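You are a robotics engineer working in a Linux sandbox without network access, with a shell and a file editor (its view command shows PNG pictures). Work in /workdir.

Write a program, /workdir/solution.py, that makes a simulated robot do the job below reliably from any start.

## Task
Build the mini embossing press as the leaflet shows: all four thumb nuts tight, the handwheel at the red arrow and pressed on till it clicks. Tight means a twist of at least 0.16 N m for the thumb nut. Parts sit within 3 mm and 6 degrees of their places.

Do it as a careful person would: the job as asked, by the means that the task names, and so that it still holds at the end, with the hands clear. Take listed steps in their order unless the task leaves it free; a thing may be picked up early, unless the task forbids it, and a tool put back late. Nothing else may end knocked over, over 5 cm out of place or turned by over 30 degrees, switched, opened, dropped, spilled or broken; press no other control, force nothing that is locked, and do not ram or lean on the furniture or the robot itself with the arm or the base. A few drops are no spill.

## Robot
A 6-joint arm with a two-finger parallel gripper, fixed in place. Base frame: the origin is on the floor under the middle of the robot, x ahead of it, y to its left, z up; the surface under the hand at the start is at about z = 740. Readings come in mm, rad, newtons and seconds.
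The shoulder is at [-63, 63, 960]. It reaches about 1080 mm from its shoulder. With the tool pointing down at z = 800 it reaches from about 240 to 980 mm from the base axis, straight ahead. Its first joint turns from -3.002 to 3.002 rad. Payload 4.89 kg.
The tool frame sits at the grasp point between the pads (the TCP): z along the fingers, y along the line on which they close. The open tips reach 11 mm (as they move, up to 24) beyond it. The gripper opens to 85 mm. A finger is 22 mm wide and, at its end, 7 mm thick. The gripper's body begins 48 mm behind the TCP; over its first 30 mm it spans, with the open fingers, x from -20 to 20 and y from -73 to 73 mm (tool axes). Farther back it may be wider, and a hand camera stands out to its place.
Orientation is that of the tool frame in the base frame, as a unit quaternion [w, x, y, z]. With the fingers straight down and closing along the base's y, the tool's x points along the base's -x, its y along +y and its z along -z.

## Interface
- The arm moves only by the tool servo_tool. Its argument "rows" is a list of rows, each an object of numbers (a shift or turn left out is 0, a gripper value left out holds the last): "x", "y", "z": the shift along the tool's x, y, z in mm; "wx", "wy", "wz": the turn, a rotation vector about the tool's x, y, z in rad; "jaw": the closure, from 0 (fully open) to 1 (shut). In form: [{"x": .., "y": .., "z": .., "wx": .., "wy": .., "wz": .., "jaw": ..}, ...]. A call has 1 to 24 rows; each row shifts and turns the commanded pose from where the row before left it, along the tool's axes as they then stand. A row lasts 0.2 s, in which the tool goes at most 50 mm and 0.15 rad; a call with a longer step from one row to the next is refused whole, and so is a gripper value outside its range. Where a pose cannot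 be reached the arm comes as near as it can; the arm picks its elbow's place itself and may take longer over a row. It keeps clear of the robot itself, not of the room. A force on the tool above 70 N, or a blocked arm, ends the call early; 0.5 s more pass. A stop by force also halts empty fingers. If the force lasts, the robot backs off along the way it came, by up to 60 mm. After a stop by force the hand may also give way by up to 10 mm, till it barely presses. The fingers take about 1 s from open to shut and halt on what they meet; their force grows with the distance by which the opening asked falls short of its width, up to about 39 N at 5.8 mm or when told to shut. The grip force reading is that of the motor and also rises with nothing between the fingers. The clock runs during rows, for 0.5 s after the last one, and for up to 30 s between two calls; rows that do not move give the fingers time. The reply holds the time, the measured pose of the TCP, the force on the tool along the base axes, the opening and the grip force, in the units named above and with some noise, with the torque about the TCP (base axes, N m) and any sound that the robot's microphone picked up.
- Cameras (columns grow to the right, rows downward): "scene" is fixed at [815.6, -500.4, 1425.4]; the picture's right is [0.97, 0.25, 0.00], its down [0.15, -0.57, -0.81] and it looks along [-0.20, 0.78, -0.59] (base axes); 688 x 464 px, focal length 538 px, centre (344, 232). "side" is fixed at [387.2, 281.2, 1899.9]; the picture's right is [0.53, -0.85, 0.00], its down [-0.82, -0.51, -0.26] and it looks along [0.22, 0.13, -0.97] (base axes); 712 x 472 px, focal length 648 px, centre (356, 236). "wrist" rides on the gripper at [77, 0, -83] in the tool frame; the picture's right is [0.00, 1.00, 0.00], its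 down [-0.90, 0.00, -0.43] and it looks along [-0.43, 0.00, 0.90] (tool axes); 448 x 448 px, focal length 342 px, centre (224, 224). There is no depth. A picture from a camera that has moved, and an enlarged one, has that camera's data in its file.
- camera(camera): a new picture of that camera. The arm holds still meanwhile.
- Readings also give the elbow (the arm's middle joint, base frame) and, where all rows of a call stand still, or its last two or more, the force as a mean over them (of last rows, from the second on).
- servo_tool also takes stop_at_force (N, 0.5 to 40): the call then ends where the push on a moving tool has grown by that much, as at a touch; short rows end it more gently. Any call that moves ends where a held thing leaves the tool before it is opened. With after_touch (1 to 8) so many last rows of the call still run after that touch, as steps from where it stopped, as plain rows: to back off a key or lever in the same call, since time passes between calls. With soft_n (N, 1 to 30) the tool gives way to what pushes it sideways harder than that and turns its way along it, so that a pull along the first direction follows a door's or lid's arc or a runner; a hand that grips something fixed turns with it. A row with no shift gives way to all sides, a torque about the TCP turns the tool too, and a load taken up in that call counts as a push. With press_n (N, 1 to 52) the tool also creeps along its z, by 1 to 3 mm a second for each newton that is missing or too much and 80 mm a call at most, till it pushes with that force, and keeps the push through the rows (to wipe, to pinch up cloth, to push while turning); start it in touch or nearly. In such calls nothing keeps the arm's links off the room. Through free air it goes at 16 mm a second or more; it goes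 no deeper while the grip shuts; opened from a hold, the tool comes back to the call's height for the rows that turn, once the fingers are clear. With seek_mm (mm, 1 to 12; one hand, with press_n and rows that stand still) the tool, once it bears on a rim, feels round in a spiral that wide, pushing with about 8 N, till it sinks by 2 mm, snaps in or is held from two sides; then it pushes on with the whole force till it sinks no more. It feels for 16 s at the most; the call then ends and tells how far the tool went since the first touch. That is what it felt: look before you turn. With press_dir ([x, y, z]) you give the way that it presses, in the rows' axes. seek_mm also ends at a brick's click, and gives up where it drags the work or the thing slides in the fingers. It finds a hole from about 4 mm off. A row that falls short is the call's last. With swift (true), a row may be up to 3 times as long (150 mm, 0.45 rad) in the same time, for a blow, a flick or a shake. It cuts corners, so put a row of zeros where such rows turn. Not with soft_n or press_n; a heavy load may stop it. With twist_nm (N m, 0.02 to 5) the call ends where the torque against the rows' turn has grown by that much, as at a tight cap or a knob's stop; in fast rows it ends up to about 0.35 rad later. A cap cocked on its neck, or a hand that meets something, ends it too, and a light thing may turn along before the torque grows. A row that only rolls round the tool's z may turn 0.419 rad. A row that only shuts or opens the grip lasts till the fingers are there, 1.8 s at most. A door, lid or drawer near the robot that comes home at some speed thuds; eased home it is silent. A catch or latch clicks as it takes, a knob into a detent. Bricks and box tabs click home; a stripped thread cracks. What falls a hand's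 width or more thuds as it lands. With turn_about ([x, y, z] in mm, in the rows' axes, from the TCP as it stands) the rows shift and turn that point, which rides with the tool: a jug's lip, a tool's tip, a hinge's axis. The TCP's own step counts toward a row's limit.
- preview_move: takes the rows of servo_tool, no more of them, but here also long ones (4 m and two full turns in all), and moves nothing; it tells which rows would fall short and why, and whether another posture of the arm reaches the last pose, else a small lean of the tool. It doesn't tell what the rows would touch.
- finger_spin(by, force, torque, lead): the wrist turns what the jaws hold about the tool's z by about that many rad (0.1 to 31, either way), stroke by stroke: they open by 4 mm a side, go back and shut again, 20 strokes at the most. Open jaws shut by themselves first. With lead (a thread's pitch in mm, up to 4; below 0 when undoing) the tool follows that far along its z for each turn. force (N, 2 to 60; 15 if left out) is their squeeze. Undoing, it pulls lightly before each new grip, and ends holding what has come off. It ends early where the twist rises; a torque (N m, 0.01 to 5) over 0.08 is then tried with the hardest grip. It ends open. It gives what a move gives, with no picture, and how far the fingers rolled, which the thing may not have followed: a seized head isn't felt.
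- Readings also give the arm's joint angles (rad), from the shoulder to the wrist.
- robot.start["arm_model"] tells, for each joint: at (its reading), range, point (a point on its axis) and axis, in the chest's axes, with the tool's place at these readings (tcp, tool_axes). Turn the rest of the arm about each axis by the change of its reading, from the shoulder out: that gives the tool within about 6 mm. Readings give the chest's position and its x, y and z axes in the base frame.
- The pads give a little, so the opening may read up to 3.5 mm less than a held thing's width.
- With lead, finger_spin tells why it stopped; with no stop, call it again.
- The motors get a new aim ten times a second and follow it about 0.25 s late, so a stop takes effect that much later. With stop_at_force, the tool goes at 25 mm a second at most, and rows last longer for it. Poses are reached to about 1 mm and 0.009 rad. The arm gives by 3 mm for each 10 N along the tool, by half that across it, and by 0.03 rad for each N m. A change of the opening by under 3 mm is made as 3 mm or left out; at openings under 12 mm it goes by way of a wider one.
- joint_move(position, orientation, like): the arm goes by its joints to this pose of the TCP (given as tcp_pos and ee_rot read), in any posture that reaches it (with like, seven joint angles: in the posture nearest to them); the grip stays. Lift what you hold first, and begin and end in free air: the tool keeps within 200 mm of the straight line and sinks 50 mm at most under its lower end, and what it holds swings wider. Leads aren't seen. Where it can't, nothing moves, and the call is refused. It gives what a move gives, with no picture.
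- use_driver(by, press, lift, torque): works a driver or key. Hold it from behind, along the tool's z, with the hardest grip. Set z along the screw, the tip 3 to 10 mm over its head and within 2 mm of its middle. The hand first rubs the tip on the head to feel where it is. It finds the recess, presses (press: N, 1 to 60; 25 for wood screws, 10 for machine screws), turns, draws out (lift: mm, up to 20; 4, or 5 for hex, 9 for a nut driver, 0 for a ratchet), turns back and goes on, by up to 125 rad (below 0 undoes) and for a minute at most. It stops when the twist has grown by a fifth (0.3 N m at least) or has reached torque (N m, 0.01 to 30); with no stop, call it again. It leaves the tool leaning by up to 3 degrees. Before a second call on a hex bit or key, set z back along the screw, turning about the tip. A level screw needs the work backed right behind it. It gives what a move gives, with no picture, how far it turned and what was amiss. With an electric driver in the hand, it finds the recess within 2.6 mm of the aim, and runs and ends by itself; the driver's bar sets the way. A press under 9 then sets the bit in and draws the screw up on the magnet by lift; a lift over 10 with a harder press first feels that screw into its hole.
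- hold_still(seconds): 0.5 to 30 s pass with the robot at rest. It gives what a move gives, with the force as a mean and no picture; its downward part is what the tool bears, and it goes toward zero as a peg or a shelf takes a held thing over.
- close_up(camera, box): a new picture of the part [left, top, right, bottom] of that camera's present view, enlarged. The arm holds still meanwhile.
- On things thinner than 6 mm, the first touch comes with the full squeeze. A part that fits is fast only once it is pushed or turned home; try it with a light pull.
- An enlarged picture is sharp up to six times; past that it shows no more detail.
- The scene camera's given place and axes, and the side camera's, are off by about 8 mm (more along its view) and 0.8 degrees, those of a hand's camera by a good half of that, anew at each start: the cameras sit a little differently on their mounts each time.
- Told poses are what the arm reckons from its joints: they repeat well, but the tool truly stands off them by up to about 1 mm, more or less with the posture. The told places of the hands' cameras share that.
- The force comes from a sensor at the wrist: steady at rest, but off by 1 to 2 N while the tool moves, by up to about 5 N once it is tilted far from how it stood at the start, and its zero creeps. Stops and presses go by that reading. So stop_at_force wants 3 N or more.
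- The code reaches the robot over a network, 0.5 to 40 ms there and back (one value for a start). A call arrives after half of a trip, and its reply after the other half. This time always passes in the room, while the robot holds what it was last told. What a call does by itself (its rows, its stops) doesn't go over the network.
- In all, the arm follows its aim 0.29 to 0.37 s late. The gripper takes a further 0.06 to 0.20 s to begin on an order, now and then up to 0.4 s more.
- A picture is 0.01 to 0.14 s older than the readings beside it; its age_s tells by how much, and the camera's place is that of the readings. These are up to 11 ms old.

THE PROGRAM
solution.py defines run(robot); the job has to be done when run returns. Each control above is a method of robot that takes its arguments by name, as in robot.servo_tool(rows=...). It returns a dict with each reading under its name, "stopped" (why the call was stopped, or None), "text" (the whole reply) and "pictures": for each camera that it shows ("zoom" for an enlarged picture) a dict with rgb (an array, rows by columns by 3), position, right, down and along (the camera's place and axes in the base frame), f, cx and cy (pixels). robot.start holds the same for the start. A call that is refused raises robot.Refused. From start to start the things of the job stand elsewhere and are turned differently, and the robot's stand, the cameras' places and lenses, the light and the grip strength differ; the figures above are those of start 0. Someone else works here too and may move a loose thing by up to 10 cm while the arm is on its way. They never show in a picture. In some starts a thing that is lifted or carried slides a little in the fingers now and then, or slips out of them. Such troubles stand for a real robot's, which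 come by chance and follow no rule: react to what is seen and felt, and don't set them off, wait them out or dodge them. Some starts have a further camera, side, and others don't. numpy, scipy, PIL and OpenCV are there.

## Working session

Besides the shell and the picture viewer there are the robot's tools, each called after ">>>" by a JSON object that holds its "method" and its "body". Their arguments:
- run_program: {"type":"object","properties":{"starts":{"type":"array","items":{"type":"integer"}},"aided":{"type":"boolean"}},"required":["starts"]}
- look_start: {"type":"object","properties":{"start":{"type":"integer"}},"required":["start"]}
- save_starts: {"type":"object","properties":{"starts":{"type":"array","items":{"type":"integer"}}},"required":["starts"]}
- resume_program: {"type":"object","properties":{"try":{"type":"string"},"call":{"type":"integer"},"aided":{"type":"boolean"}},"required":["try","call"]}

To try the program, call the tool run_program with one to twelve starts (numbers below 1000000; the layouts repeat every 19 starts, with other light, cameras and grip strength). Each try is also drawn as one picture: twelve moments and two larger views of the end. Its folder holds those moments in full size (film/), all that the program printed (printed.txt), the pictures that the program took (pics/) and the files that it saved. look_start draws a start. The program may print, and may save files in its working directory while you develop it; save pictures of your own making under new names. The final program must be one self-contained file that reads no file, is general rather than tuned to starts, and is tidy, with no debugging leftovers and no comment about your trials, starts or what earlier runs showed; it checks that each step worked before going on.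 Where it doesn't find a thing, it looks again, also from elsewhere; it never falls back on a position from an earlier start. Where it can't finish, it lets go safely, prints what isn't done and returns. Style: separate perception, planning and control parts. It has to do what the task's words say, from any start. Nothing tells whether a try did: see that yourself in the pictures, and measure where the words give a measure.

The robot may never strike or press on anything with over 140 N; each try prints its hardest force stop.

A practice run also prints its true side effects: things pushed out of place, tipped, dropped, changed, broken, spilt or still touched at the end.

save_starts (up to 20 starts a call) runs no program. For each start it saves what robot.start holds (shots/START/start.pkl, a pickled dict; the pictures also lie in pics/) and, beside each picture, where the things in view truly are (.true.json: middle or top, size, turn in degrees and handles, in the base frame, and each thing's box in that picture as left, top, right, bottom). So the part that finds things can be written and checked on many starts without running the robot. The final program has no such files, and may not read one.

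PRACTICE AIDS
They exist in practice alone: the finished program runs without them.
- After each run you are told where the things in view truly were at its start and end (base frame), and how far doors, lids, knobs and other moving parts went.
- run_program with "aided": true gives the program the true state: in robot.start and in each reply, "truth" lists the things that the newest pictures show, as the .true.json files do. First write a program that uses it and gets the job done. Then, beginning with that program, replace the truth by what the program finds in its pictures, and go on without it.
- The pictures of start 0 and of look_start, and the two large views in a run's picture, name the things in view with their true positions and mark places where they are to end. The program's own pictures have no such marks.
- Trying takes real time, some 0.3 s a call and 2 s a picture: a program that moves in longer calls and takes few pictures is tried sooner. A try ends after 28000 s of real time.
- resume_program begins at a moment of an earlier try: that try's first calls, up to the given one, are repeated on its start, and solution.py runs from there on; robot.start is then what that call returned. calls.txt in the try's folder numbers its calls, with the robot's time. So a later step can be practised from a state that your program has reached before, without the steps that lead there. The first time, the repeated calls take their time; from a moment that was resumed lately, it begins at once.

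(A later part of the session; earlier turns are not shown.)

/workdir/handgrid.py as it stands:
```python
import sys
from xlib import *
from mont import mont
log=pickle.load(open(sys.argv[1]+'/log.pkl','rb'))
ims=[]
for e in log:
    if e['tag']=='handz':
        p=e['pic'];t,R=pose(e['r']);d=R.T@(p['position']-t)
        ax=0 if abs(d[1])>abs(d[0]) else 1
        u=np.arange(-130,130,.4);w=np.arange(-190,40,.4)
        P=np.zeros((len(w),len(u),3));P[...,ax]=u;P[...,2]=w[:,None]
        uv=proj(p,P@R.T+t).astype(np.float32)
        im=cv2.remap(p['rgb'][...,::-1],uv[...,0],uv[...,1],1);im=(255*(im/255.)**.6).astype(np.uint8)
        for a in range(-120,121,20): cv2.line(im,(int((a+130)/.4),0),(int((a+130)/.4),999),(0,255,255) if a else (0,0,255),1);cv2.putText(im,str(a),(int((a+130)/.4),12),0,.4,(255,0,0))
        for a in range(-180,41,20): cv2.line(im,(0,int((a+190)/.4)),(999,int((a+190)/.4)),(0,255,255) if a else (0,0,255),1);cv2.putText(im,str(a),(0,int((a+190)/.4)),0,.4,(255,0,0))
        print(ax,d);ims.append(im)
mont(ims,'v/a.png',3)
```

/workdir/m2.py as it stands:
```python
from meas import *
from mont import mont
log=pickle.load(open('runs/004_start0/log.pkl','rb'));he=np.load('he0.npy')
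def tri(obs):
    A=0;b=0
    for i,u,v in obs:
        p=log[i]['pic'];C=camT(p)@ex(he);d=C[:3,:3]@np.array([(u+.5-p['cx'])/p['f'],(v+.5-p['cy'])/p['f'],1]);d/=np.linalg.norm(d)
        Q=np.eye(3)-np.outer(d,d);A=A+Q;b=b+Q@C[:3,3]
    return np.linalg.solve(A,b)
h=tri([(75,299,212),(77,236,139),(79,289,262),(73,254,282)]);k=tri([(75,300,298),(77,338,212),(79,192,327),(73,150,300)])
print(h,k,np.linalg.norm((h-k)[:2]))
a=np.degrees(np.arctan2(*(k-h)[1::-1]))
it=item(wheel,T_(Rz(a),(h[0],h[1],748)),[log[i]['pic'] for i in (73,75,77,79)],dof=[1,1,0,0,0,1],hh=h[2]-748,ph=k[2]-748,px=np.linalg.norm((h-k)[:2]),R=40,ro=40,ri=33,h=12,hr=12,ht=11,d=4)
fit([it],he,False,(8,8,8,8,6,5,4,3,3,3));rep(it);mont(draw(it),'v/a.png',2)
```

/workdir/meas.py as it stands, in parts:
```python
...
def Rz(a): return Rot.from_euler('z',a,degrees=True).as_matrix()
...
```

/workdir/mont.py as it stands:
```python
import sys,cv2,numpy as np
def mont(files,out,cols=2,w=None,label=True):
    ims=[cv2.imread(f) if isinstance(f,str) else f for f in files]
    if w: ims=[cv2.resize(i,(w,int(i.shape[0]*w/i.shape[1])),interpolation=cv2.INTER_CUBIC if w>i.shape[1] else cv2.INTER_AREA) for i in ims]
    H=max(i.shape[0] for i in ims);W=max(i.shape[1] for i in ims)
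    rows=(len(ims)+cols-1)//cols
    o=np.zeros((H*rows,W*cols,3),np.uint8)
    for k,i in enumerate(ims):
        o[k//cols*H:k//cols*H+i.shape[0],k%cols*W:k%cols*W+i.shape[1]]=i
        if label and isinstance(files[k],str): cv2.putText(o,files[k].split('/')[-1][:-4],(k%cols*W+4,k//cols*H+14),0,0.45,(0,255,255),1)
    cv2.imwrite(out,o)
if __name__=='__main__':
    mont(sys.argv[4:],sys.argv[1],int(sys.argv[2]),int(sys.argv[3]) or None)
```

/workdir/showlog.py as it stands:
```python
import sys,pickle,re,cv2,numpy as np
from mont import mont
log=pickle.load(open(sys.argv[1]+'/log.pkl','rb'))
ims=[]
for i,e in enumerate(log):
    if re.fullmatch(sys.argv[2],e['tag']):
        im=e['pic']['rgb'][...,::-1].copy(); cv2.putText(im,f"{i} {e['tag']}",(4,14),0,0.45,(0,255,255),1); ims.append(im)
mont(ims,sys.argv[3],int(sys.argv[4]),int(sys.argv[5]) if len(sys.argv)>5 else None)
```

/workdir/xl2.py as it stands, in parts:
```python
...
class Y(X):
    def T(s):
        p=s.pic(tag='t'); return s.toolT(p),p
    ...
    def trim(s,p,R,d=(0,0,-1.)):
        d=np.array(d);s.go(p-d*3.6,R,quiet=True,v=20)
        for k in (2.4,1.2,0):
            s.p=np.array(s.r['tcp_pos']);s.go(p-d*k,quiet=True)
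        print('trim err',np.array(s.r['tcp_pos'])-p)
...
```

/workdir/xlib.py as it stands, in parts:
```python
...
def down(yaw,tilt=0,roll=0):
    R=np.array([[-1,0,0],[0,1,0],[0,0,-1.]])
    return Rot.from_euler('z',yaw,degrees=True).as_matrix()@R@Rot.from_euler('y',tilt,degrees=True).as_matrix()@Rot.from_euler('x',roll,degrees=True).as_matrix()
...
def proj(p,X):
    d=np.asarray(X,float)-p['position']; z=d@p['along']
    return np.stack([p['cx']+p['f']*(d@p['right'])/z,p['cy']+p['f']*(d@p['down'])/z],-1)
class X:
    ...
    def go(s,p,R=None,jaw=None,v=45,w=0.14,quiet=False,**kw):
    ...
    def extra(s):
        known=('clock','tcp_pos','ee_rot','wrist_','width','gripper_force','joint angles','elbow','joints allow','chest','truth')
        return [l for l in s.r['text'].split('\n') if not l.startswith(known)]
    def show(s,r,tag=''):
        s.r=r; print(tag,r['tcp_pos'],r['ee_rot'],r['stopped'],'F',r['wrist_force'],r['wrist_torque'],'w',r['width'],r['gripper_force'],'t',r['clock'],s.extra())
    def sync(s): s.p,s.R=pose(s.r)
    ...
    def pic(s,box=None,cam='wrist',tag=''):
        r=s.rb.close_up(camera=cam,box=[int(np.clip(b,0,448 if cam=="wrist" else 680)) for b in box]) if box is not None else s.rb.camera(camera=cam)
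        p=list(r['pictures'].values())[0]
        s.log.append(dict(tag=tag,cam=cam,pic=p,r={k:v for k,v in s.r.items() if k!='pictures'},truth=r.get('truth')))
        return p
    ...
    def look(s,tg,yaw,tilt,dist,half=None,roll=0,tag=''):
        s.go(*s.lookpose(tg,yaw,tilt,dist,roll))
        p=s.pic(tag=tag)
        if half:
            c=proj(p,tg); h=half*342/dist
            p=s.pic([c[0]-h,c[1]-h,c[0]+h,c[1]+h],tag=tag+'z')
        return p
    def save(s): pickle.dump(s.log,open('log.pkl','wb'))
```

View /workdir/v/a.png

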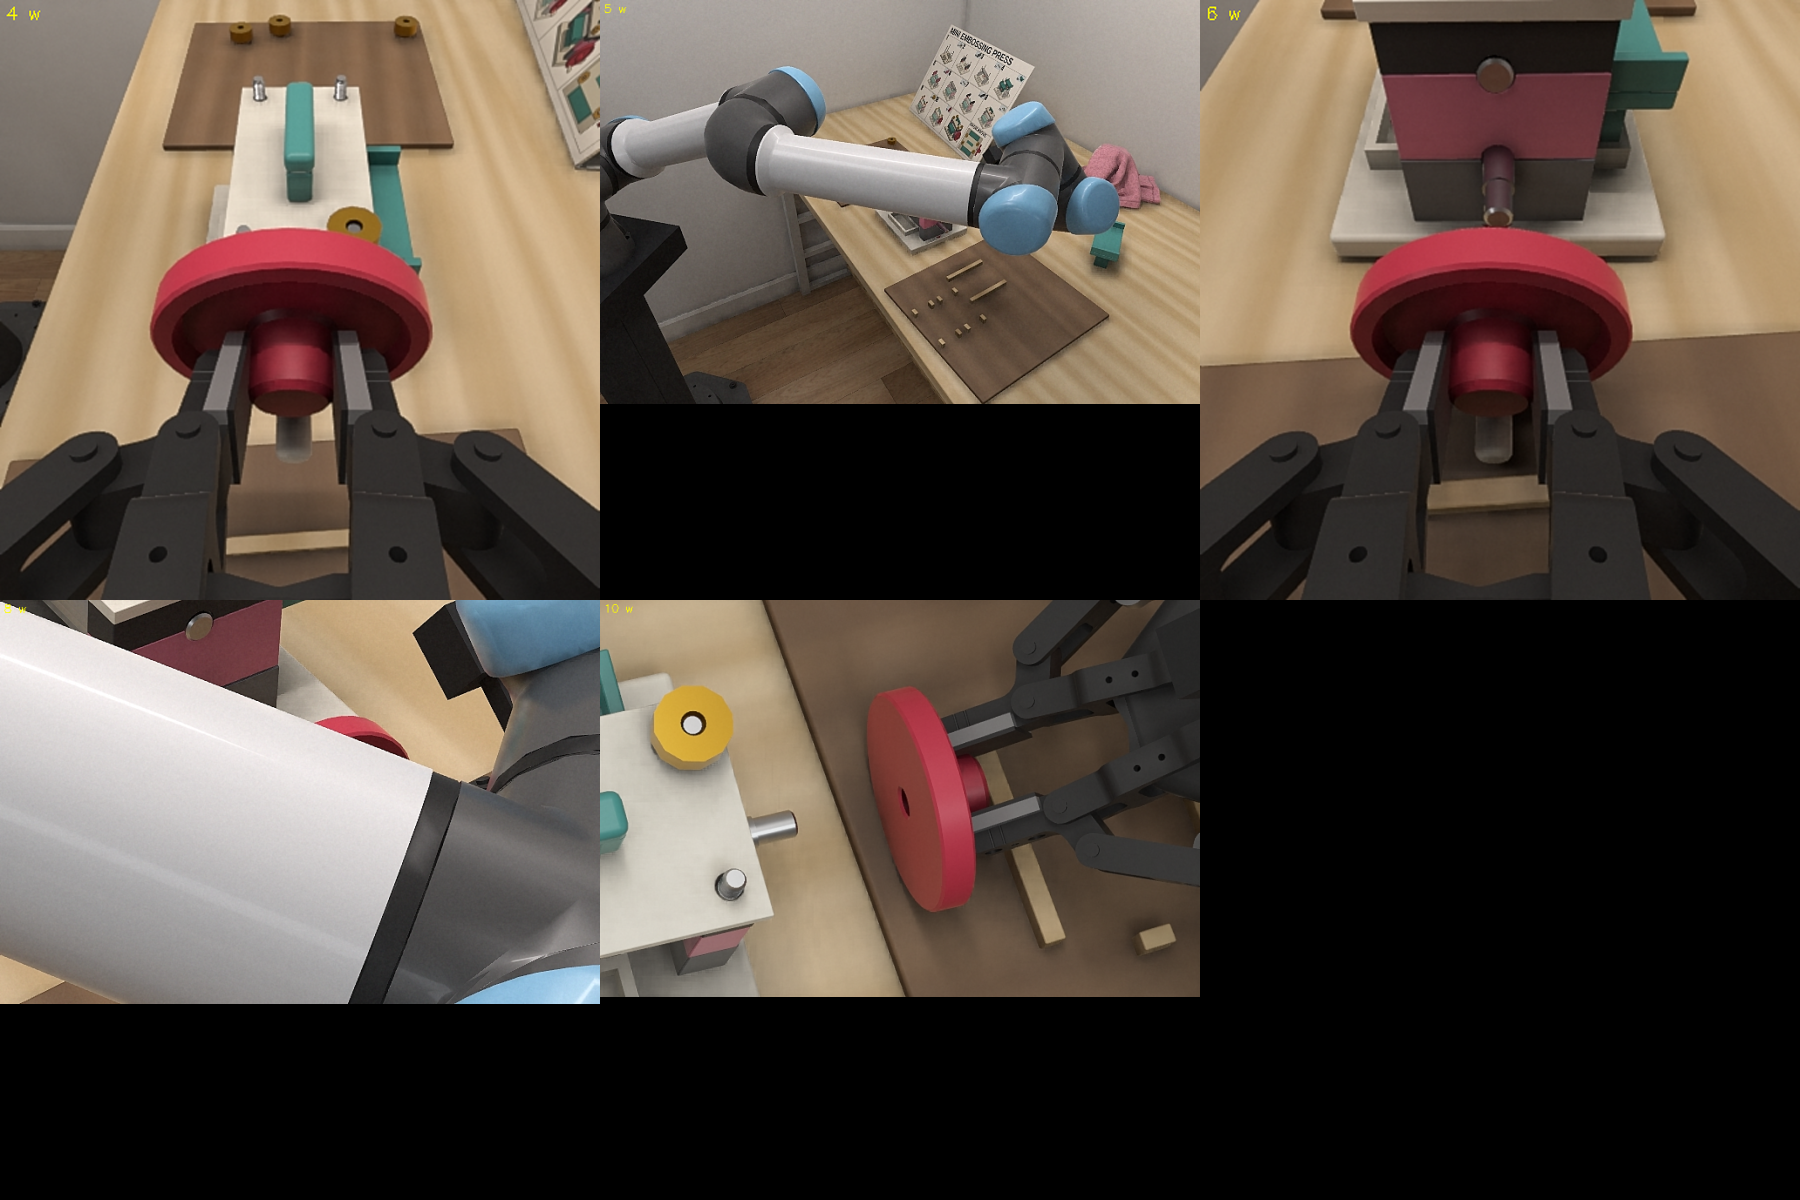

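```bash
cd /workdir; cat > solution.py <<'E'
import sys; sys.path.insert(0,'/workdir')
from xl2 import *
def tr(robot,name,near):
    ts=[t for c in ('side','scene','wrist') for t in robot.camera(camera=c)['truth'] if name in t['name']]
    if not ts: return
    t=min(ts,key=lambda t:np.linalg.norm(np.array(t['centre'][:2])-near[:2]));print('truth',t['name'],t['centre'],t['yaw'],t['tilt']);return t
def run(robot):
    x=Y(robot); x.show(robot.hold_still(seconds=.5)); x.sync()
    L=Rz(-45);p0=x.p+L@[-147.5,.28,1.25];F0=np.array(x.r['mean force']);P=np.array([711,310])
    x.go(x.p+[0,0,3],quiet=True);x.trim(p0+L@[109,0,0],x.R,-L[:,0])
    for k in range(26):
        x.go(x.p-1.2*L[:,0],quiet=True);x.p=p0+L@[109-1.2*(k+1),0,0]
        print(k,L.T@(x.r['tcp_pos']-p0),L.T@(x.r['wrist_force']-F0),x.r['stopped'],x.extra())
        if np.linalg.norm(x.r['wrist_force']-F0)>40: break
    x.pic(tag='w');tr(robot,'base',P);tr(robot,'wheel',P)
    q=x.pic(cam='side');u=proj(q,x.p);x.pic([u[0]-60,u[1]-40,u[0]+60,u[1]+40],cam='side',tag='w')
    x.save()
E
```

```text
(no output)
```

>>> {"method": "resume_program", "body": {"try": "015_start0", "call": 582, "aided": true}}

```text
start 0: the program ran to its end; ended at 803 s after 41 calls; force stops 0; side effects: ep wheel is still touched; picture: runs/016_start0/film.png
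truly, at the start (base frame, mm): press base middle [682.0, 397.0, 801.0], turned 69.0 degrees; foot bearing middle [486.0, 443.0, 765.0], turned -64.0 degrees; foot bearing middle [570.0, 516.0, 765.0], turned -45.0 degrees; double bearing middle [325.0, 420.0, 749.0], turned -135.0 degrees; double bearing middle [528.0, 559.0, 765.0], turned -45.0 degrees; bearing cap middle [463.0, 535.0, 757.0], turned -135.0 degrees; bearing cap middle [598.0, 632.0, 753.0], turned -65.0 degrees; long drive roller middle [753.0, 36.0, 763.0], turned 49.0 degrees; short idle roller middle [779.0, 89.0, 763.0], turned 49.0 degrees; feed table middle [833.0, 290.0, 779.0], turned -170.0 degrees; feed table middle [1047.0, 320.0, 771.0], turned -102.0 degrees; handle plate middle [798.0, 170.0, 776.0], turned -41.0 degrees; thumb nut middle [353.0, 528.0, 755.0], turned -153.0 degrees; thumb nut middle [373.0, 571.0, 755.0], turned -135.0 degrees; thumb nut middle [419.0, 617.0, 755.0], turned -135.0 degrees; thumb nut middle [482.0, 673.0, 755.0], turned 48.0 degrees
truly, at the end (base frame, mm): press base middle [642.0, 339.0, 801.0], turned -45.0 degrees; foot bearing middle [595.0, 387.0, 773.0], turned -45.0 degrees; foot bearing middle [688.0, 292.0, 773.0], turned -45.0 degrees; double bearing middle [595.0, 387.0, 807.0], turned -45.0 degrees; double bearing middle [688.0, 293.0, 807.0], turned -45.0 degrees; bearing cap middle [688.0, 293.0, 833.0], turned 135.0 degrees; long drive roller middle [651.0, 330.0, 790.0], turned -135.0 degrees; short idle roller middle [641.0, 340.0, 823.0], turned -135.0 degrees; feed table middle [674.0, 371.0, 787.0], turned 134.0 degrees; feed table middle [1047.0, 320.0, 771.0], turned -102.0 degrees; handle plate middle [642.0, 339.0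, 861.0], turned -45.0 degrees; thumb nut middle [353.0, 528.0, 755.0], turned -152.0 degrees; thumb nut middle [373.0, 571.0, 755.0], turned -135.0 degrees; thumb nut middle [707.0, 312.0, 856.0], turned 135.0 degrees; thumb nut middle [482.0, 673.0, 755.0], turned 48.0 degrees; handwheel middle [716.0, 264.0, 791.0], turned -39.0 degrees
 [771.3, 209.0, 796.9] [-0.461, 0.331, 0.801, 0.19] None F [0.0, 0.0, 2.0] [-0.18, -0.21, -0.02] w 24.0 38.8 t 774.9 ['mean force: [-0.09, 0.23, 1.89]']
trim err [-0.77  0.58 -0.25]
0 [107.55  -0.35  -0.55] [ 1.15  0.4  -1.19] None []
1 [106.7    0.21  -0.35] [ 1.15  0.25 -0.69] None []
2 [106.28  -0.07  -0.35] [ 2.7   0.82 -0.69] None []
3 [105.5   -0.28  -0.25] [ 4.04  0.61 -0.69] None []
4 [105.5   -0.42  -0.25] [ 5.6   0.89 -0.69] None []
5 [105.43  -0.77  -0.15] [ 8.85  1.32 -0.79] None []
6 [105.    -0.49   0.05] [ 3.76  0.61 -0.99] None []
7 [99.56  0.43  0.05] [ 0.72  0.11 -1.99] None []
8 [98.36 -0.07 -0.15] [ 0.51  0.04 -1.19] None []
9 [97.01 -0.42 -0.25] [ 0.51  0.04 -0.79] None []
10 [95.95  0.21 -0.45] [ 0.3  -0.17 -0.49] None []
11 [94.61  0.   -0.25] [ 0.01  0.11 -0.59] None []
12 [93.48 -0.28  0.15] [-0.13  0.68 -1.39] None []
13 [92.2  -0.56 -0.35] [ 1.    0.54 -0.79] None []
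14 [91.85 -0.07 -0.25] [ 1.71  0.25 -0.29] None []
15 [90.86  0.07 -0.55] [ 3.41  1.39 -1.89] None ['heard: snap']
16 [90.86 -0.21 -0.35] [ 7.09  1.81 -1.29] None []
17 [90.86 -0.21 -0.35] [ 7.23  1.67 -1.49] None []
18 [90.79  0.14 -0.25] [11.12  1.17 -1.49] None []
19 [90.79 -0.14 -0.15] [14.23  1.6  -1.39] None []
20 [90.72 -0.35 -0.05] [17.27  2.38 -1.69] None []
21 [90.51 -0.14  0.25] [18.89  1.46 -1.89] None []
22 [88.32 -0.35  0.55] [17.06  0.89 -2.49] None []
23 [88.32 -0.35  0.85] [19.04  0.89 -2.89] None []
24 [85.91 -0.63  1.05] [17.34  1.03 -2.69] None []
25 [85.91 -0.63  1.05] [19.04  1.32 -3.69] None []
truth press base [642.0, 339.0, 801.0] -45.0 0
truth handwheel [716.0, 264.0, 791.0] -39.0 90
```

```bash
cd /workdir; python3 showlog.py runs/016_start0 'w' v/a.png 3 600; tail -1 runs/016_start0/calls.txt
```

```text
623 802.9 s close_up
```

View /workdir/v/a.png

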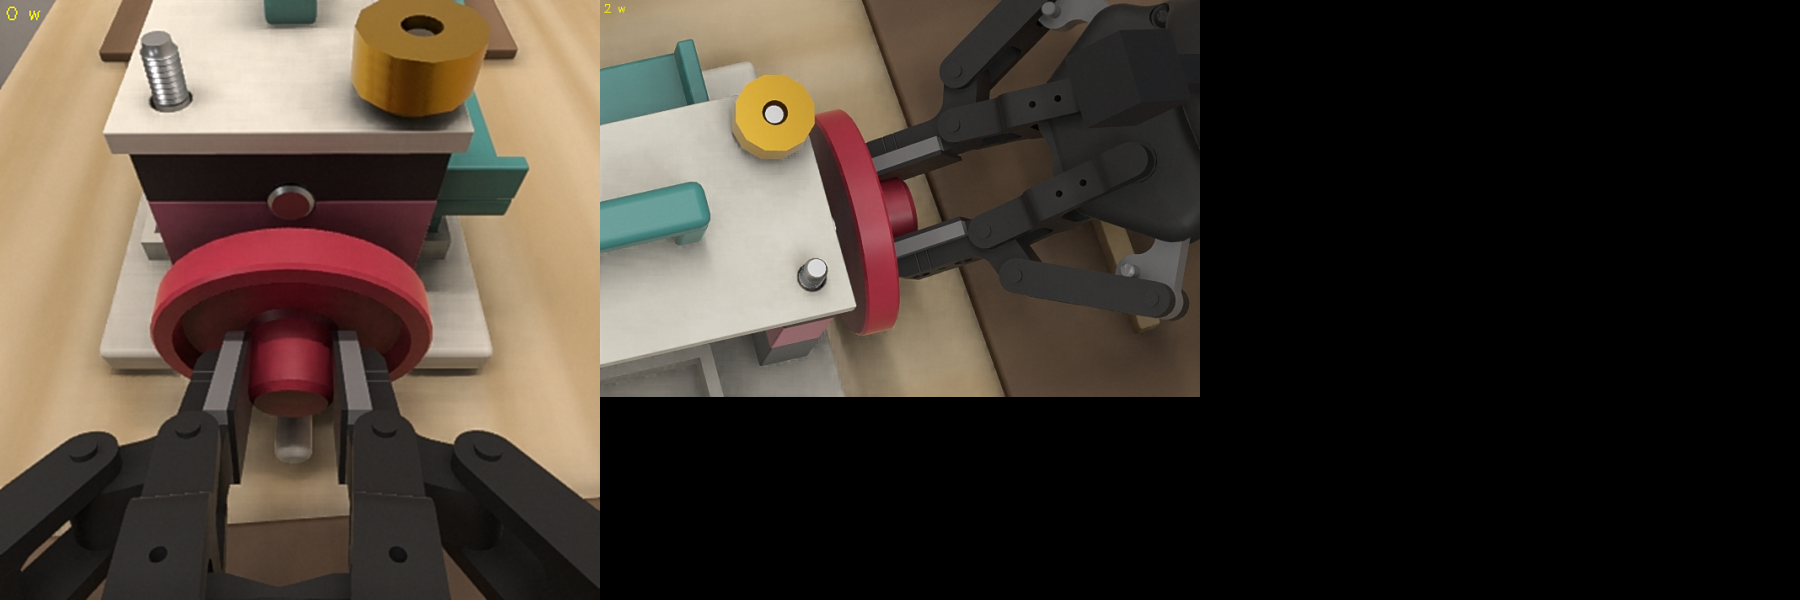

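```bash
cd /workdir
python3 - <<'E'
import pickle,numpy as np
for s in (0,5):
    st=pickle.load(open(f'shots/{s}/start.pkl','rb'))
    print([k for k in st]); m=st['arm_model']
    for k,v in m.items():
        if isinstance(v,list) and isinstance(v[0],dict):
            for j in v: print(j)
        else: print(k,v)
E
ls -la --time-style=full-iso runs/014_start0/ | head; python3 -c "
from mont import mont
mont([f'shots/{i}/pics/000_side.png' for i in (1,4,7,9,13,18)],'v/a.png',3,640)"
```

```text
['stopped', 'text', 'clock', 'tcp_pos', 'ee_rot', 'wrist_force', 'wrist_torque', 'width', 'gripper_force', 'joint angles', 'elbow', 'chest position', 'chest axes', 'pictures', 'arm_model']
at [1.09746, 0.06126, 0.0, 1.68267, 1.74376, 1.57097, 1.09764]
range [[-2.96706, 2.96706], [-1.65806, 1.95477], [0.0, 0.0], [0.03491, 2.86234], [-1.15192, 4.76475], [-2.96706, 2.96706], [-3.05433, 3.05433]]
point [[60.0, 0.0, 0.0], [-62.8, 62.9, 0.0], [-62.8, 62.9, 0.0], [65.6, 26.3, 424.2], [241.6, 370.0, 356.7], [128.6, 427.9, 356.7], [174.2, 516.9, 256.7]]
axis [[0.0, 0.0, 1.0], [-0.8901, 0.4558, 0.0], [0.0, 0.0, 0.0], [-0.8901, 0.4558, 0.0], [0.8901, -0.4558, 0.0], [-0.4558, -0.8901, 0.0002], [0.0001, -0.0003, -1.0]]
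slides [False, False, False, False, False, False, False]
tcp [174.2, 516.9, 114.6]
tool_axes [[-1.0, 0.0002, -0.0001], [0.0002, 1.0, -0.0003], [0.0001, -0.0003, -1.0]]
['stopped', 'text', 'clock', 'tcp_pos', 'ee_rot', 'wrist_force', 'wrist_torque', 'width', 'gripper_force', 'joint angles', 'elbow', 'chest position', 'chest axes', 'pictures', 'arm_model']
at [0.50597, -0.02234, 0.0, 1.92492, 1.90293, 1.56923, 0.5037]
range [[-2.96706, 2.96706], [-1.65806, 1.95477], [0.0, 0.0], [0.03491, 2.86234], [-1.15192, 4.76475], [-2.96706, 2.96706], [-3.05433, 3.05433]]
point [[60.0, 0.0, 0.0], [-6.9, 120.7, 0.0], [-6.9, 120.7, 0.0], [48.3, 1.5, 424.9], [372.5, 181.2, 297.2], [310.9, 292.3, 297.2], [398.3, 340.9, 197.2]]
axis [[0.0, 0.0, 1.0], [-0.4847, 0.8747, 0.0], [0.0, 0.0, 0.0], [-0.4847, 0.8747, 0.0], [0.4847, -0.8747, 0.0], [-0.8747, -0.4847, -0.0002], [-0.0006, 0.0014, -1.0]]
slides [False, False, False, False, False, False, False]
tcp [398.3, 341.1, 55.1]
tool_axes [[-1.0, -0.0023, 0.0006], [-0.0023, 1.0, 0.0014], [-0.0006, 0.0014, -1.0]]
total 5548
drwxr-xr-x  4 agent agent    4096 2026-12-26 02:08:12.664453097 +0000 .
drwxr-xr-x 17 agent agent    4096 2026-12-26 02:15:08.144470621 +0000 ..
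-rw-r--r--  1 agent agent   11792 1970-01-01 00:00:00.000000000 +0000 calls.txt
drwxr-xr-x  2 agent agent    4096 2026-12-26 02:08:12.652453097 +0000 film
-rw-r--r--  1 agent agent 1382374 1970-01-01 00:00:00.000000000 +0000 film.png
-rw-r--r--  1 agent agent 4257829 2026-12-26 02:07:56.800452428 +0000 log.pkl
drwxr-xr-x  2 agent agent    4096 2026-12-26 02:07:56.788676127 +0000 pics
-rw-r--r--  1 agent agent    2897 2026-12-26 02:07:56.352452409 +0000 printed.txt
-rw-r--r--  1 agent agent     963 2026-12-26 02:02:54.128312368 +0000 solution.py
```

View /workdir/v/a.png

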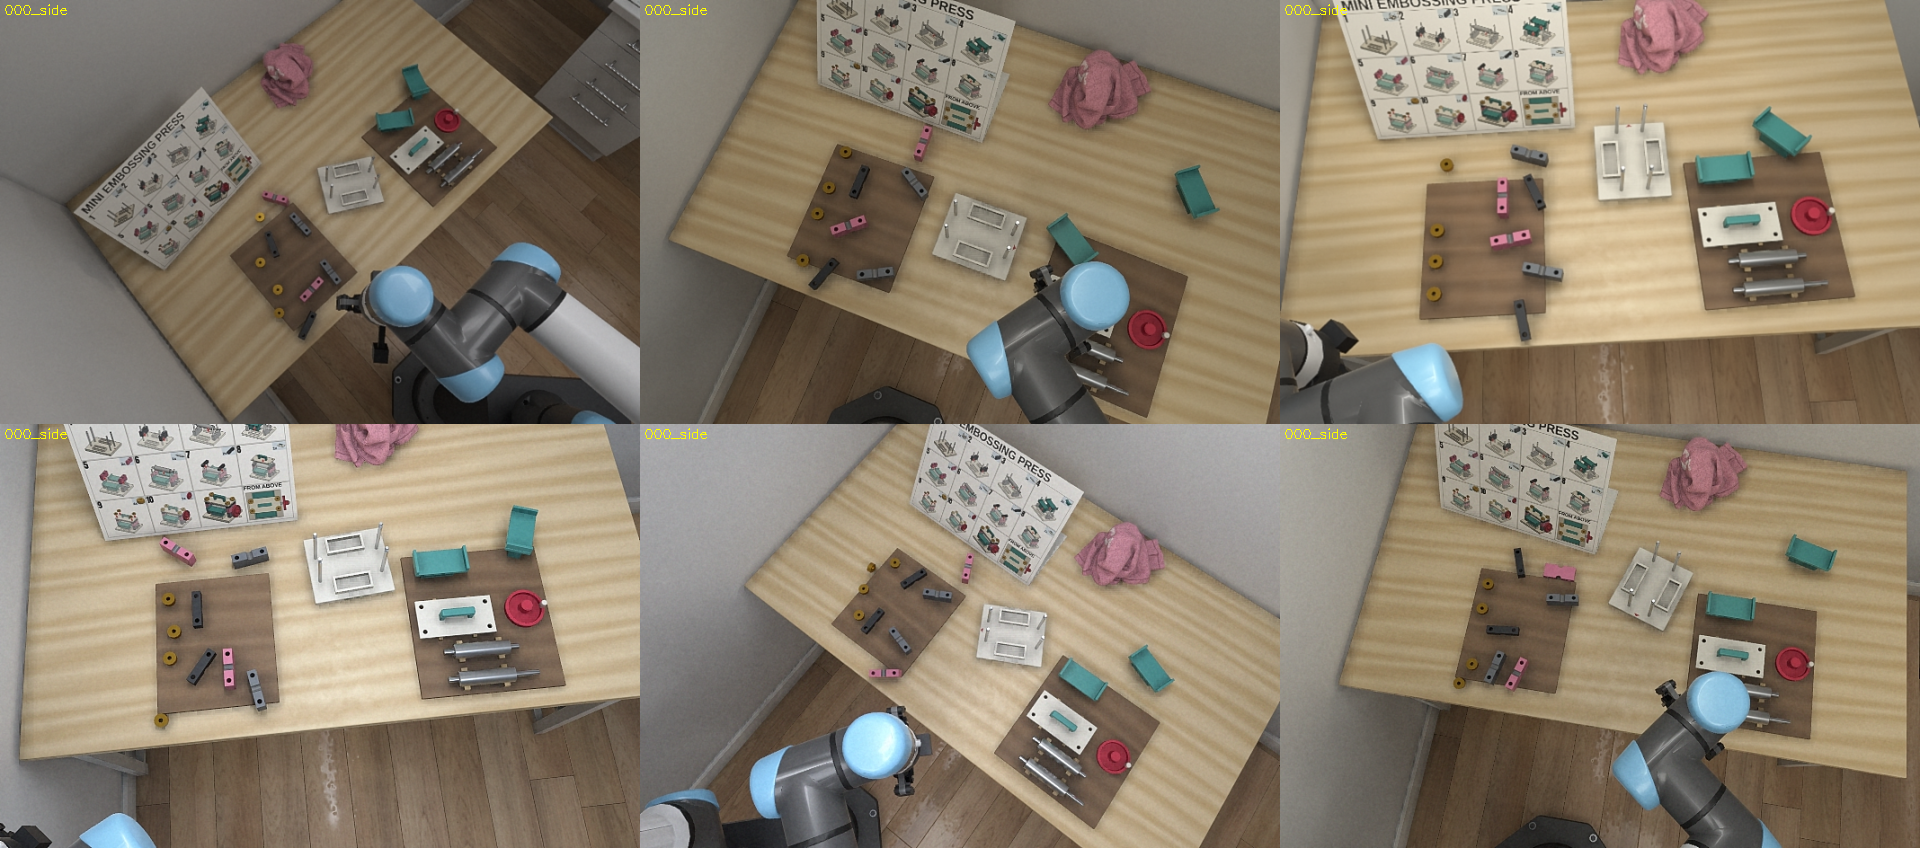

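```bash
mkdir -p /workdir/src /workdir/old && cd /workdir && mv m1.py m2.py handgrid.py old/ && cat > src/00_head.py <<'E'
"""Builds the mini embossing press as its leaflet shows.

Parts of this file: models, perception, planning, control, and the job itself.
Lengths are in mm, angles in degrees unless named otherwise, poses are 4x4 matrices.
"""
import itertools
from dataclasses import dataclass, field

import cv2
import numpy as np
from scipy import ndimage
from scipy.spatial.transform import Rotation

X, Y, Z = AXES = np.eye(3)
inv = np.linalg.inv
norm = np.linalg.norm


def frame(turn=AXES, place=(0, 0, 0)):
    pose = np.eye(4)
    pose[:3, :3], pose[:3, 3] = turn, place
    return pose


def about(axis, degrees):
    return Rotation.from_rotvec(np.radians(degrees) * np.asarray(axis, float)).as_matrix()


def turn_of(matrix):
    """The rotation vector of a rotation or pose, in degrees."""
    return np.degrees(Rotation.from_matrix(matrix[:3, :3]).as_rotvec())


def heading_of(vector):
    return np.degrees(np.arctan2(vector[1], vector[0]))


def towards(heading):
    return about(Z, heading)[:, 0]


def apply(pose, points):
    return np.asarray(points, float) @ pose[:3, :3].T + pose[:3, 3]


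def shifted(pose, by):
    return frame(pose[:3, :3], pose[:3, 3] + by)


def nudged(pose, step):
    """The pose shifted by step[:3] and turned about its own origin by step[3:], in outer axes."""
    return frame(Rotation.from_rotvec(np.radians(step[3:])).as_matrix() @ pose[:3, :3], pose[:3, 3] + step[:3])


def step_between(start, end):
    """The step that nudges one pose to another."""
    return np.r_[end[:3, 3] - start[:3, 3], turn_of(end[:3, :3] @ start[:3, :3].T)]


def pointing_down(heading, pitch=0.0):
    """Tool axes with the camera behind the heading; a positive pitch raises the camera."""
    return about(Z, heading) @ np.diag([-1.0, 1.0, -1.0]) @ about(Y, pitch)


class Setback(Exception):
    """A step did not work; it may be tried again after a new look."""
E
cat > src/40_kin.py <<'E'
# ======================================================================================
# Planning
# ======================================================================================

class Kinematics:
    """Closed-form kinematics of the arm in its elbow-up posture."""

    def __init__(self, start):
        model = start["arm_model"]
        points, side = np.array(model["point"]), np.array(model["axis"][1])
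        in_plane = points - np.outer(points @ side, side)
        self.origin = points[0] + start["chest position"]
        self.upper, self.fore = norm(in_plane[3] - in_plane[1]), norm(in_plane[4] - in_plane[3])
        self.offset = (points[5] - points[0]) @ side
        self.wrist, self.hand = norm(points[6] - points[5]), norm(model["tcp"] - points[6])
        self.limits = np.delete(model["range"], 2, axis=0)

    def joints(self, pose):
        """The six joint angles (rad) for a tool pose, or None where it is out of reach."""
        centre = pose[:3, 3] - self.hand * pose[:3, 2] - self.origin
        radius = np.hypot(centre[0], centre[1])
        if radius < self.offset + 120:
            return None
        swing = np.arctan2(centre[1], centre[0]) - np.arcsin(self.offset / radius)
        m = about(Z, -np.degrees(swing)) @ pose[:3, :3] * [-1, 1, -1]
        dip = np.arctan2(m[0, 2], m[2, 2])
        out = np.sqrt(radius ** 2 - self.offset ** 2) - self.wrist * np.cos(dip)
        up = centre[2] + self.wrist * np.sin(dip)
        bend = (out ** 2 + up ** 2 - self.upper ** 2 - self.fore ** 2) / (2 * self.upper * self.fore)
        if abs(bend) > 1:
            return None
        elbow = np.arccos(bend)
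        lift = np.arctan2(out, up) - np.arctan2(self.fore * np.sin(elbow), self.upper + self.fore * bend)
        return np.array([swing, lift, elbow, lift + elbow - dip,
                         np.pi / 2 + np.arcsin(np.clip(m[1, 2], -1, 1)), -np.arctan2(m[1, 0], m[1, 1])])

    def orientation(self, q):
        angles = [q[1] + q[2] - q[3], np.pi / 2 - q[4], -q[5]]
        return about(Z, np.degrees(q[0])) @ Rotation.from_euler("YXZ", angles).as_matrix() * [-1, 1, -1]

    def reaches(self, pose, slack=1.0):
        """Whether the pose keeps clear of joint stops, a stretched elbow and a folded wrist."""
        q = self.joints(pose)
        if q is None:
            return False
        inside = np.minimum(q - self.limits[:, 0], self.limits[:, 1] - q).min() > 0.03 + 0.07 * slack
        return bool(inside and q[2] > 0.15 + 0.12 * slack and np.sin(q[4]) > 0.4 + 0.1 * slack)

    def undersides(self, pose):
        """Points on the lower half of the wrist housings and the forearm."""
        q = self.joints(pose)
        out, side = towards(np.degrees(q[0])), towards(np.degrees(q[0]) + 90)
        dip = q[1] + q[2] - q[3]
        centre = pose[:3, 3] - self.hand * pose[:3, 2]
        first = centre - self.wrist * (np.cos(dip) * out - np.sin(dip) * Z)
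        elbow = self.origin + self.upper * (np.sin(q[1]) * out + np.cos(q[1]) * Z)
        knots = [centre + 70 * pose[:3, 2], centre, first, first - self.offset * side, elbow]
        spine = np.concatenate([np.linspace(a, b, int(norm(b - a) / 40) + 2) for a, b in zip(knots, knots[1:])])
        ring = np.array([-Z] + [towards(h) * np.cos(e) - Z * np.sin(e) for h in range(0, 360, 45) for e in (0, 0.8)])
        return (spine[:, None] + 56 * ring).reshape(-1, 3)
E
cat > src/50_arm.py <<'E'
# ======================================================================================
# Control
# ======================================================================================

class Arm:
    """Moves the tool and the fingers, and keeps track of the commanded pose."""

    def __init__(self, robot):
        self.robot = robot
        self.reading = robot.start
        self.aim, self.doubt = self.pose, 1.0
        self.sounds = []
        picture = robot.start["pictures"]["wrist"]
        self.mount = inv(self.pose) @ camera_pose(picture)

    @property
    def pose(self):
        w, x, y, z = self.reading["ee_rot"]
        return frame(Rotation.from_quat([x, y, z, w]).as_matrix(), self.reading["tcp_pos"])

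    @property
    def width(self):
        return self.reading["width"]

    @property
    def force(self):
        return np.array(self.reading.get("mean force", self.reading["wrist_force"]))

    def take(self, reply):
        self.reading = reply
        self.sounds += [line for line in reply["text"].splitlines() if line.startswith("heard")]

    def follow(self, poses, **options):
        """Runs through the poses, one row each; tells whether it got to the last."""
        for first in range(0, len(poses), 24):
            rows = []
            for pose in poses[first:first + 24]:
                step = inv(self.aim) @ pose
                rows.append(dict(zip(("x", "y", "z", "wx", "wy", "wz"),
                                     map(float, np.r_[step[:3, 3], np.radians(turn_of(step))]))))
                self.aim, self.doubt = pose, self.doubt + 0.005 * norm(step[:3, 3])
            self.take(self.robot.servo_tool(rows=rows, **options))
            if self.reading["stopped"] or "out of reach" in self.reading["text"]:
                self.resync()
                return False
        return True

    def resync(self):
        self.aim, self.doubt = self.pose, 0.6

    def trust_reading(self):
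        """In free air: blends the measured position into the tracked command."""
        gain = self.doubt ** 2 / (self.doubt ** 2 + 0.3 ** 2)
        self.aim = frame(self.aim[:3, :3] if self.doubt < 0.8 else self.pose[:3, :3],
                         self.aim[:3, 3] + gain * (self.pose[:3, 3] - self.aim[:3, 3]))
        self.doubt = max(0.15, self.doubt * np.sqrt(1 - gain))

    def line(self, goal, stride=45.0, **options):
        """Goes straight to the goal in rows of about that stride."""
        step = step_between(self.aim, goal)
        count = int(max(1, np.ceil(norm(step[:3]) / 48), norm(step[:3]) / stride, np.ceil(norm(step[3:]) / 8)))
        return self.follow([nudged(self.aim, step * (k + 1) / count) for k in range(count)], **options)

    def grip(self, width):
        """Sets the opening; a width of zero grips with the full force."""
        self.take(self.robot.servo_tool(rows=[{"jaw": float(np.clip(1 - width / FULL_OPENING, 0, 1))}]))
        if self.reading["stopped"]:
            self.resync()

    def rest(self):
        self.take(self.robot.hold_still(seconds=0.5))

    def picture(self, box=None):
        if box is None:
            return self.robot.camera(camera="wrist")["pictures"]["wrist"]
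        return self.robot.close_up(camera="wrist", box=[int(v) for v in box])["pictures"]["zoom"]
E
cat > collect.py <<'E'
import pickle,time
for f in ('00_head','40_kin','50_arm'): exec(open(f'/workdir/src/{f}.py').read())
FULL_OPENING=85.2
def camera_pose(p): return frame(np.stack([p['right'],p['down'],p['along']],1),p['position'])
def go(arm,kin,goal):
    q0,q1=kin.joints(arm.aim),kin.joints(goal)
    n=int(max(1,np.ceil(norm(goal[:3,3]-arm.aim[:3,3])/45),np.ceil(np.abs(q1-q0).sum()/0.13/1.6)))
    while True:
        ps=[frame(kin.orientation(q0+(q1-q0)*t),arm.aim[:3,3]+(goal[:3,3]-arm.aim[:3,3])*t) for t in (np.arange(n)+1)/n]
        if max(norm(step_between(a,b)[3:]) for a,b in zip([arm.aim]+ps,ps))<8.4: break
        n+=1
    ok=arm.follow(ps)
    if not ok: print('stopped',arm.reading['text'][-200:])
    arm.trust_reading()
def run(robot):
    t0=time.time();arm=Arm(robot);kin=Kinematics(robot.start);log=[]
    print(kin.joints(arm.pose),robot.start['joint angles'],np.round(arm.mount,4))
    def snap(tag,tg=None,half=None):
        r=robot.camera(camera='wrist');p=r['pictures']['wrist']
        log.append(dict(tag=tag,pic=p,tool=arm.pose,width=arm.width,truth=r.get('truth')))
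        if tg is not None:
            c=apply(inv(camera_pose(p)),tg);u=c[:2]/c[2]*p['f']+224;h=min(224,max(38,half*p['f']/c[2]));u=np.clip(u,h,448-h)
            log.append(dict(tag=tag+'z',pic=arm.picture(np.r_[u-h,u+h]),tool=arm.pose,width=arm.width,truth=r.get('truth')))
    def cam_at(p,R): return frame(R,np.array(p)-R@arm.mount[:3,3])
    for r,pitch,azs in ((560,20,range(85,0,-20)),(720,5,range(5,90,20))):
        for az in azs:
            go(arm,kin,cam_at(r*towards(az)+[0,0,1160],pointing_down(az,pitch)));snap('survey')
    things={}
    for e in log:
        for t in e['truth']: things[t['name'],tuple(t['centre'])]=t
    b=[t for t in things.values() if 'base' in t['name']][0];c=np.array(b['centre'][:2]+[740.]);az=heading_of(c-kin.origin)
    for k,(h,pitch,rolls) in enumerate(((190,0,(-170,-85,0,85,170)),(300,0,(170,85,0,-85,-170)))):
        s=c.copy()
        while not kin.reaches(frame(pointing_down(az),s+h*Z)): s-=5*towards(az)
        q1=np.degrees(kin.joints(frame(pointing_down(az),s+h*Z))[0])
        for a in rolls: go(arm,kin,frame(pointing_down(q1+a*.97),s+h*Z));snap(f'cal{k}',c+50*Z,135)
    for a,pitch in ((0,-30),(-80,-25),(-80,30),(80,30),(80,-25),(0,-10)):
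        R=pointing_down(az+a,pitch);g=cam_at(c+60*Z-330*(R@about(Y,6)@arm.mount[:3,2]),R)
        if kin.reaches(g): go(arm,kin,shifted(arm.aim,max(0,1000-arm.aim[2,3])*Z));go(arm,kin,shifted(g,(1000-g[2,3])*Z) if kin.reaches(shifted(g,(1000-g[2,3])*Z)) else g);go(arm,kin,g);snap('cal2',c+50*Z,135)
    go(arm,kin,cam_at(600*towards(az)+[0,0,1100],pointing_down(az,10)))
    for t in sorted(things.values(),key=lambda t:heading_of(t['centre'])):
        if 'base' in t['name']: continue
        c=np.array(t['centre']);az=heading_of(c-kin.origin)
        for side in (-1,1):
            for back in range(40,400,20):
                e=c+about(Z,az)@[-back,70*side,0];e[2]=1040;d=c-e
                R=pointing_down(az,0);R=Rotation.align_vectors([d/norm(d)],[R@about(Y,8)@arm.mount[:3,2]])[0].as_matrix()@R
                g=cam_at(e,R)
                if kin.reaches(g) and norm(g[:2,3])<(830 if az>30 else 1000): go(arm,kin,g);snap('part',c,max(t['size'])*.5+22);log[-1]['thing']=t;break
    pickle.dump(dict(log=log,start={k:v for k,v in robot.start.items()}),open('log.pkl','wb'));print('real s',time.time()-t0,len(log))
E
cp collect.py solution.py
```

```text
(no output)
```

>>> {"method": "run_program", "body": {"starts": [0,13], "aided": true}}

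```text
start 0: the program ran to its end; ended at 164 s after 173 calls; force stops 1, the hardest at 79 N; side effects: none; picture: runs/017_start0/film.png
truly, at the start (base frame, mm): press base middle [682.0, 397.0, 801.0], turned 69.0 degrees; foot bearing middle [486.0, 443.0, 765.0], turned -64.0 degrees; foot bearing middle [570.0, 516.0, 765.0], turned -45.0 degrees; double bearing middle [325.0, 420.0, 749.0], turned -135.0 degrees; double bearing middle [528.0, 559.0, 765.0], turned -45.0 degrees; bearing cap middle [463.0, 535.0, 757.0], turned -135.0 degrees; bearing cap middle [598.0, 632.0, 753.0], turned -65.0 degrees; long drive roller middle [753.0, 36.0, 763.0], turned 49.0 degrees; short idle roller middle [779.0, 89.0, 763.0], turned 49.0 degrees; feed table middle [833.0, 290.0, 779.0], turned -170.0 degrees; feed table middle [1047.0, 320.0, 771.0], turned -102.0 degrees; handle plate middle [798.0, 170.0, 776.0], turned -41.0 degrees; thumb nut middle [353.0, 528.0, 755.0], turned -153.0 degrees; thumb nut middle [373.0, 571.0, 755.0], turned -135.0 degrees; thumb nut middle [419.0, 617.0, 755.0], turned -135.0 degrees; thumb nut middle [482.0, 673.0, 755.0], turned 48.0 degrees
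truly, at the end (base frame, mm): press base middle [682.0, 397.0, 801.0], turned 69.0 degrees; foot bearing middle [486.0, 443.0, 765.0], turned -64.0 degrees; foot bearing middle [570.0, 516.0, 765.0], turned -45.0 degrees; double bearing middle [325.0, 420.0, 749.0], turned -135.0 degrees; double bearing middle [528.0, 559.0, 765.0], turned -45.0 degrees; bearing cap middle [463.0, 535.0, 757.0], turned -135.0 degrees; bearing cap middle [598.0, 632.0, 753.0], turned -65.0 degrees; long drive roller middle [753.0, 36.0, 763.0], turned 49.0 degrees; short idle roller middle [779.0, 89.0, 763.0], turned 49.0 degrees; feed table middle [833.0, 290.0, 779.0], turned -170.0 degrees; feed table middle [1047.0, 320.0, 771.0], turned -102.0 degrees; handle plate middle [798.0, 170.0, 776.0], turned -41.0 degrees; thumb nut middle [353.0, 528.0, 755.0], turned -153.0 degrees; thumb nut middle [373.0, 571.0, 755.0], turned -135.0 degrees; thumb nut middle [419.0, 617.0, 755.0], turned -135.0 degrees; thumb nut middle [482.0, 673.0, 755.0], turned 48.0 degrees
[1.09766378 0.03924333 1.97408771 2.01333104 1.57079633 1.09766378] [1.098, 0.061, 0.0, 1.682, 1.744, 1.571, 1.098] [[-1.400e-03 -9.019e-01 -4.319e-01  7.720e+01]
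 [ 1.000e+00 -1.600e-03  2.000e-04  1.000e-01]
 [-8.000e-04 -4.319e-01  9.019e-01 -8.210e+01]
 [ 0.000e+00  0.000e+00  0.000e+00  1.000e+00]]
stopped t axes: [[1.0, 0.0, -0.0003], [0.0, 1.0, 0.0005], [0.0003, -0.0005, 1.0]]
stops so far: 1
stopped in row 13: the arm was blocked (hand on something outside); the commanded pose is now the measured one
stopped  -0.0002, 1.0]]
stops so far: 2, the hardest at 79 N
stopped in row 6: the force on the tool passed its limit at 79 N (the readings are from after the stop); the commanded pose is now the measured one
stopped oints allow a turn about the tool's z of: [3.316, -2.618]
chest position: [0.1, -0.1, 959.9]
chest axes: [[1.0, -0.0001, 0.0], [0.0001, 1.0, 0.0], [0.0, 0.0, 1.0]]
stops so far: 2, the hardest at 79 N
real s 90.98266196250916 102

start 13: the program ran to its end; ended at 162 s after 173 calls; force stops 1, the hardest at 79 N; side effects: none; picture: runs/017_start13/film.png
truly, at the start (base frame, mm): press base middle [746.0, 488.0, 801.0], turned 163.0 degrees; foot bearing middle [455.0, 509.0, 765.0], turned -150.0 degrees; foot bearing middle [567.0, 619.0, 765.0], turned -108.0 degrees; double bearing middle [409.0, 430.0, 762.0], turned -98.0 degrees; double bearing middle [659.0, 689.0, 757.0], turned 160.0 degrees; bearing cap middle [389.0, 576.0, 757.0], turned -45.0 degrees; bearing cap middle [509.0, 680.0, 757.0], turned 117.0 degrees; long drive roller middle [774.0, 116.0, 763.0], turned 45.0 degrees; short idle roller middle [803.0, 167.0, 763.0], turned 45.0 degrees; feed table middle [891.0, 339.0, 779.0], turned -45.0 degrees; feed table middle [1067.0, 343.0, 771.0], turned -65.0 degrees; handle plate middle [827.0, 247.0, 776.0], turned -45.0 degrees; thumb nut middle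 [354.0, 596.0, 755.0], turned -21.0 degrees; thumb nut middle [373.0, 668.0, 755.0], turned 131.0 degrees; thumb nut middle [399.0, 730.0, 752.0], turned -127.0 degrees; thumb nut middle [464.0, 733.0, 755.0], turned -135.0 degrees
truly, at the end (base frame, mm): press base middle [746.0, 488.0, 801.0], turned 163.0 degrees; foot bearing middle [455.0, 509.0, 765.0], turned -150.0 degrees; foot bearing middle [567.0, 619.0, 765.0], turned -108.0 degrees; double bearing middle [409.0, 430.0, 762.0], turned -98.0 degrees; double bearing middle [659.0, 689.0, 757.0], turned 160.0 degrees; bearing cap middle [389.0, 576.0, 757.0], turned -45.0 degrees; bearing cap middle [509.0, 680.0, 757.0], turned 117.0 degrees; long drive roller middle [774.0, 116.0, 763.0], turned 45.0 degrees; short idle roller middle [803.0, 167.0, 763.0], turned 45.0 degrees; feed table middle [891.0, 339.0, 779.0], turned -45.0 degrees; feed table middle [1067.0, 343.0, 771.0], turned -65.0 degrees; handle plate middle [827.0, 247.0, 776.0], turned -45.0 degrees; thumb nut middle [354.0, 596.0, 755.0], turned -21.0 degrees; thumb nut middle [373.0, 668.0, 755.0], turned 131.0 degrees; thumb nut middle [399.0, 730.0, 752.0], turned -127.0 degrees; thumb nut middle [464.0, 733.0, 755.0], turned -135.0 degrees
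[ 0.20120839 -0.09464814  2.15634423  2.06169609  1.57079633  0.20120839] [0.202, -0.084, 0.0, 1.874, 1.791, 1.571, 0.201] [[-7.000e-04 -9.025e-01 -4.307e-01  7.680e+01]
 [ 1.000e+00 -7.000e-04 -4.000e-04  1.000e-01]
 [ 0.000e+00 -4.307e-01  9.025e-01 -8.250e+01]
 [ 0.000e+00  0.000e+00  0.000e+00  1.000e+00]]
stopped  -0.0001, 1.0]]
stops so far: 1, the hardest at 79 N
stopped in row 7: the force on the tool passed its limit at 79 N (the readings are from after the stop); the commanded pose is now the measured one
stopped 
joints allow a turn about the tool's z of: [1.92, -4.189]
chest position: [0.0, 0.1, 959.8]
chest axes: [[1.0, -0.0001, 0.0], [0.0001, 1.0, 0.0], [0.0, 0.0, 1.0]]
stops so far: 1, the hardest at 79 N
stopped 35 rad)
joints allow a turn about the tool's z of: [1.92, -4.189]
chest position: [0.0, 0.1, 959.8]
chest axes: [[1.0, 0.0, 0.0], [0.0, 1.0, 0.0], [0.0, 0.0, 1.0]]
stops so far: 1, the hardest at 79 N
stopped 
joints allow a turn about the tool's z of: [2.094, -3.84]
chest position: [0.0, 0.1, 959.8]
chest axes: [[1.0, 0.0, -0.0001], [0.0, 1.0, 0.0], [0.0001, 0.0, 1.0]]
stops so far: 1, the hardest at 79 N
stopped 4 rad)
joints allow a turn about the tool's z of: [2.443, -3.491]
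chest position: [0.0, 0.1, 959.8]
chest axes: [[1.0, 0.0, 0.0], [0.0, 1.0, 0.0], [0.0, 0.0, 1.0]]
stops so far: 1, the hardest at 79 N
stopped 7 rad)
joints allow a turn about the tool's z of: [3.142, -2.793]
chest position: [0.0, 0.1, 959.8]
chest axes: [[1.0, 0.0, 0.0], [0.0, 1.0, 0.0], [0.0, 0.0, 1.0]]
stops so far: 1, the hardest at 79 N
stopped 5 rad)
joints allow a turn about the tool's z of: [3.142, -2.793]
chest position: [0.0, 0.1, 959.8]
chest axes: [[1.0, 0.0, 0.0], [0.0, 1.0, 0.0], [0.0, 0.0, 1.0]]
stops so far: 1, the hardest at 79 N
real s 89.06761717796326 102
```

```bash
cd /workdir; ls runs; python3 showlog.py runs/017_start0 'survey|cal.' v/a.png 7 270
```

```text
002_start0
003_start0
004_start0
005_start0
006_start0
007_start0
008_start0
009_start0
010_start0
011_start0
012_start0
013_start0
014_start0
015_start0
016_start0
017_start0
017_start13Traceback (most recent call last):
  File "/workdir/showlog.py", line 6, in <module>
    if re.fullmatch(sys.argv[2],e['tag']):
                                ~^^^^^^^
TypeError: string indices must be integers, not 'str'
```

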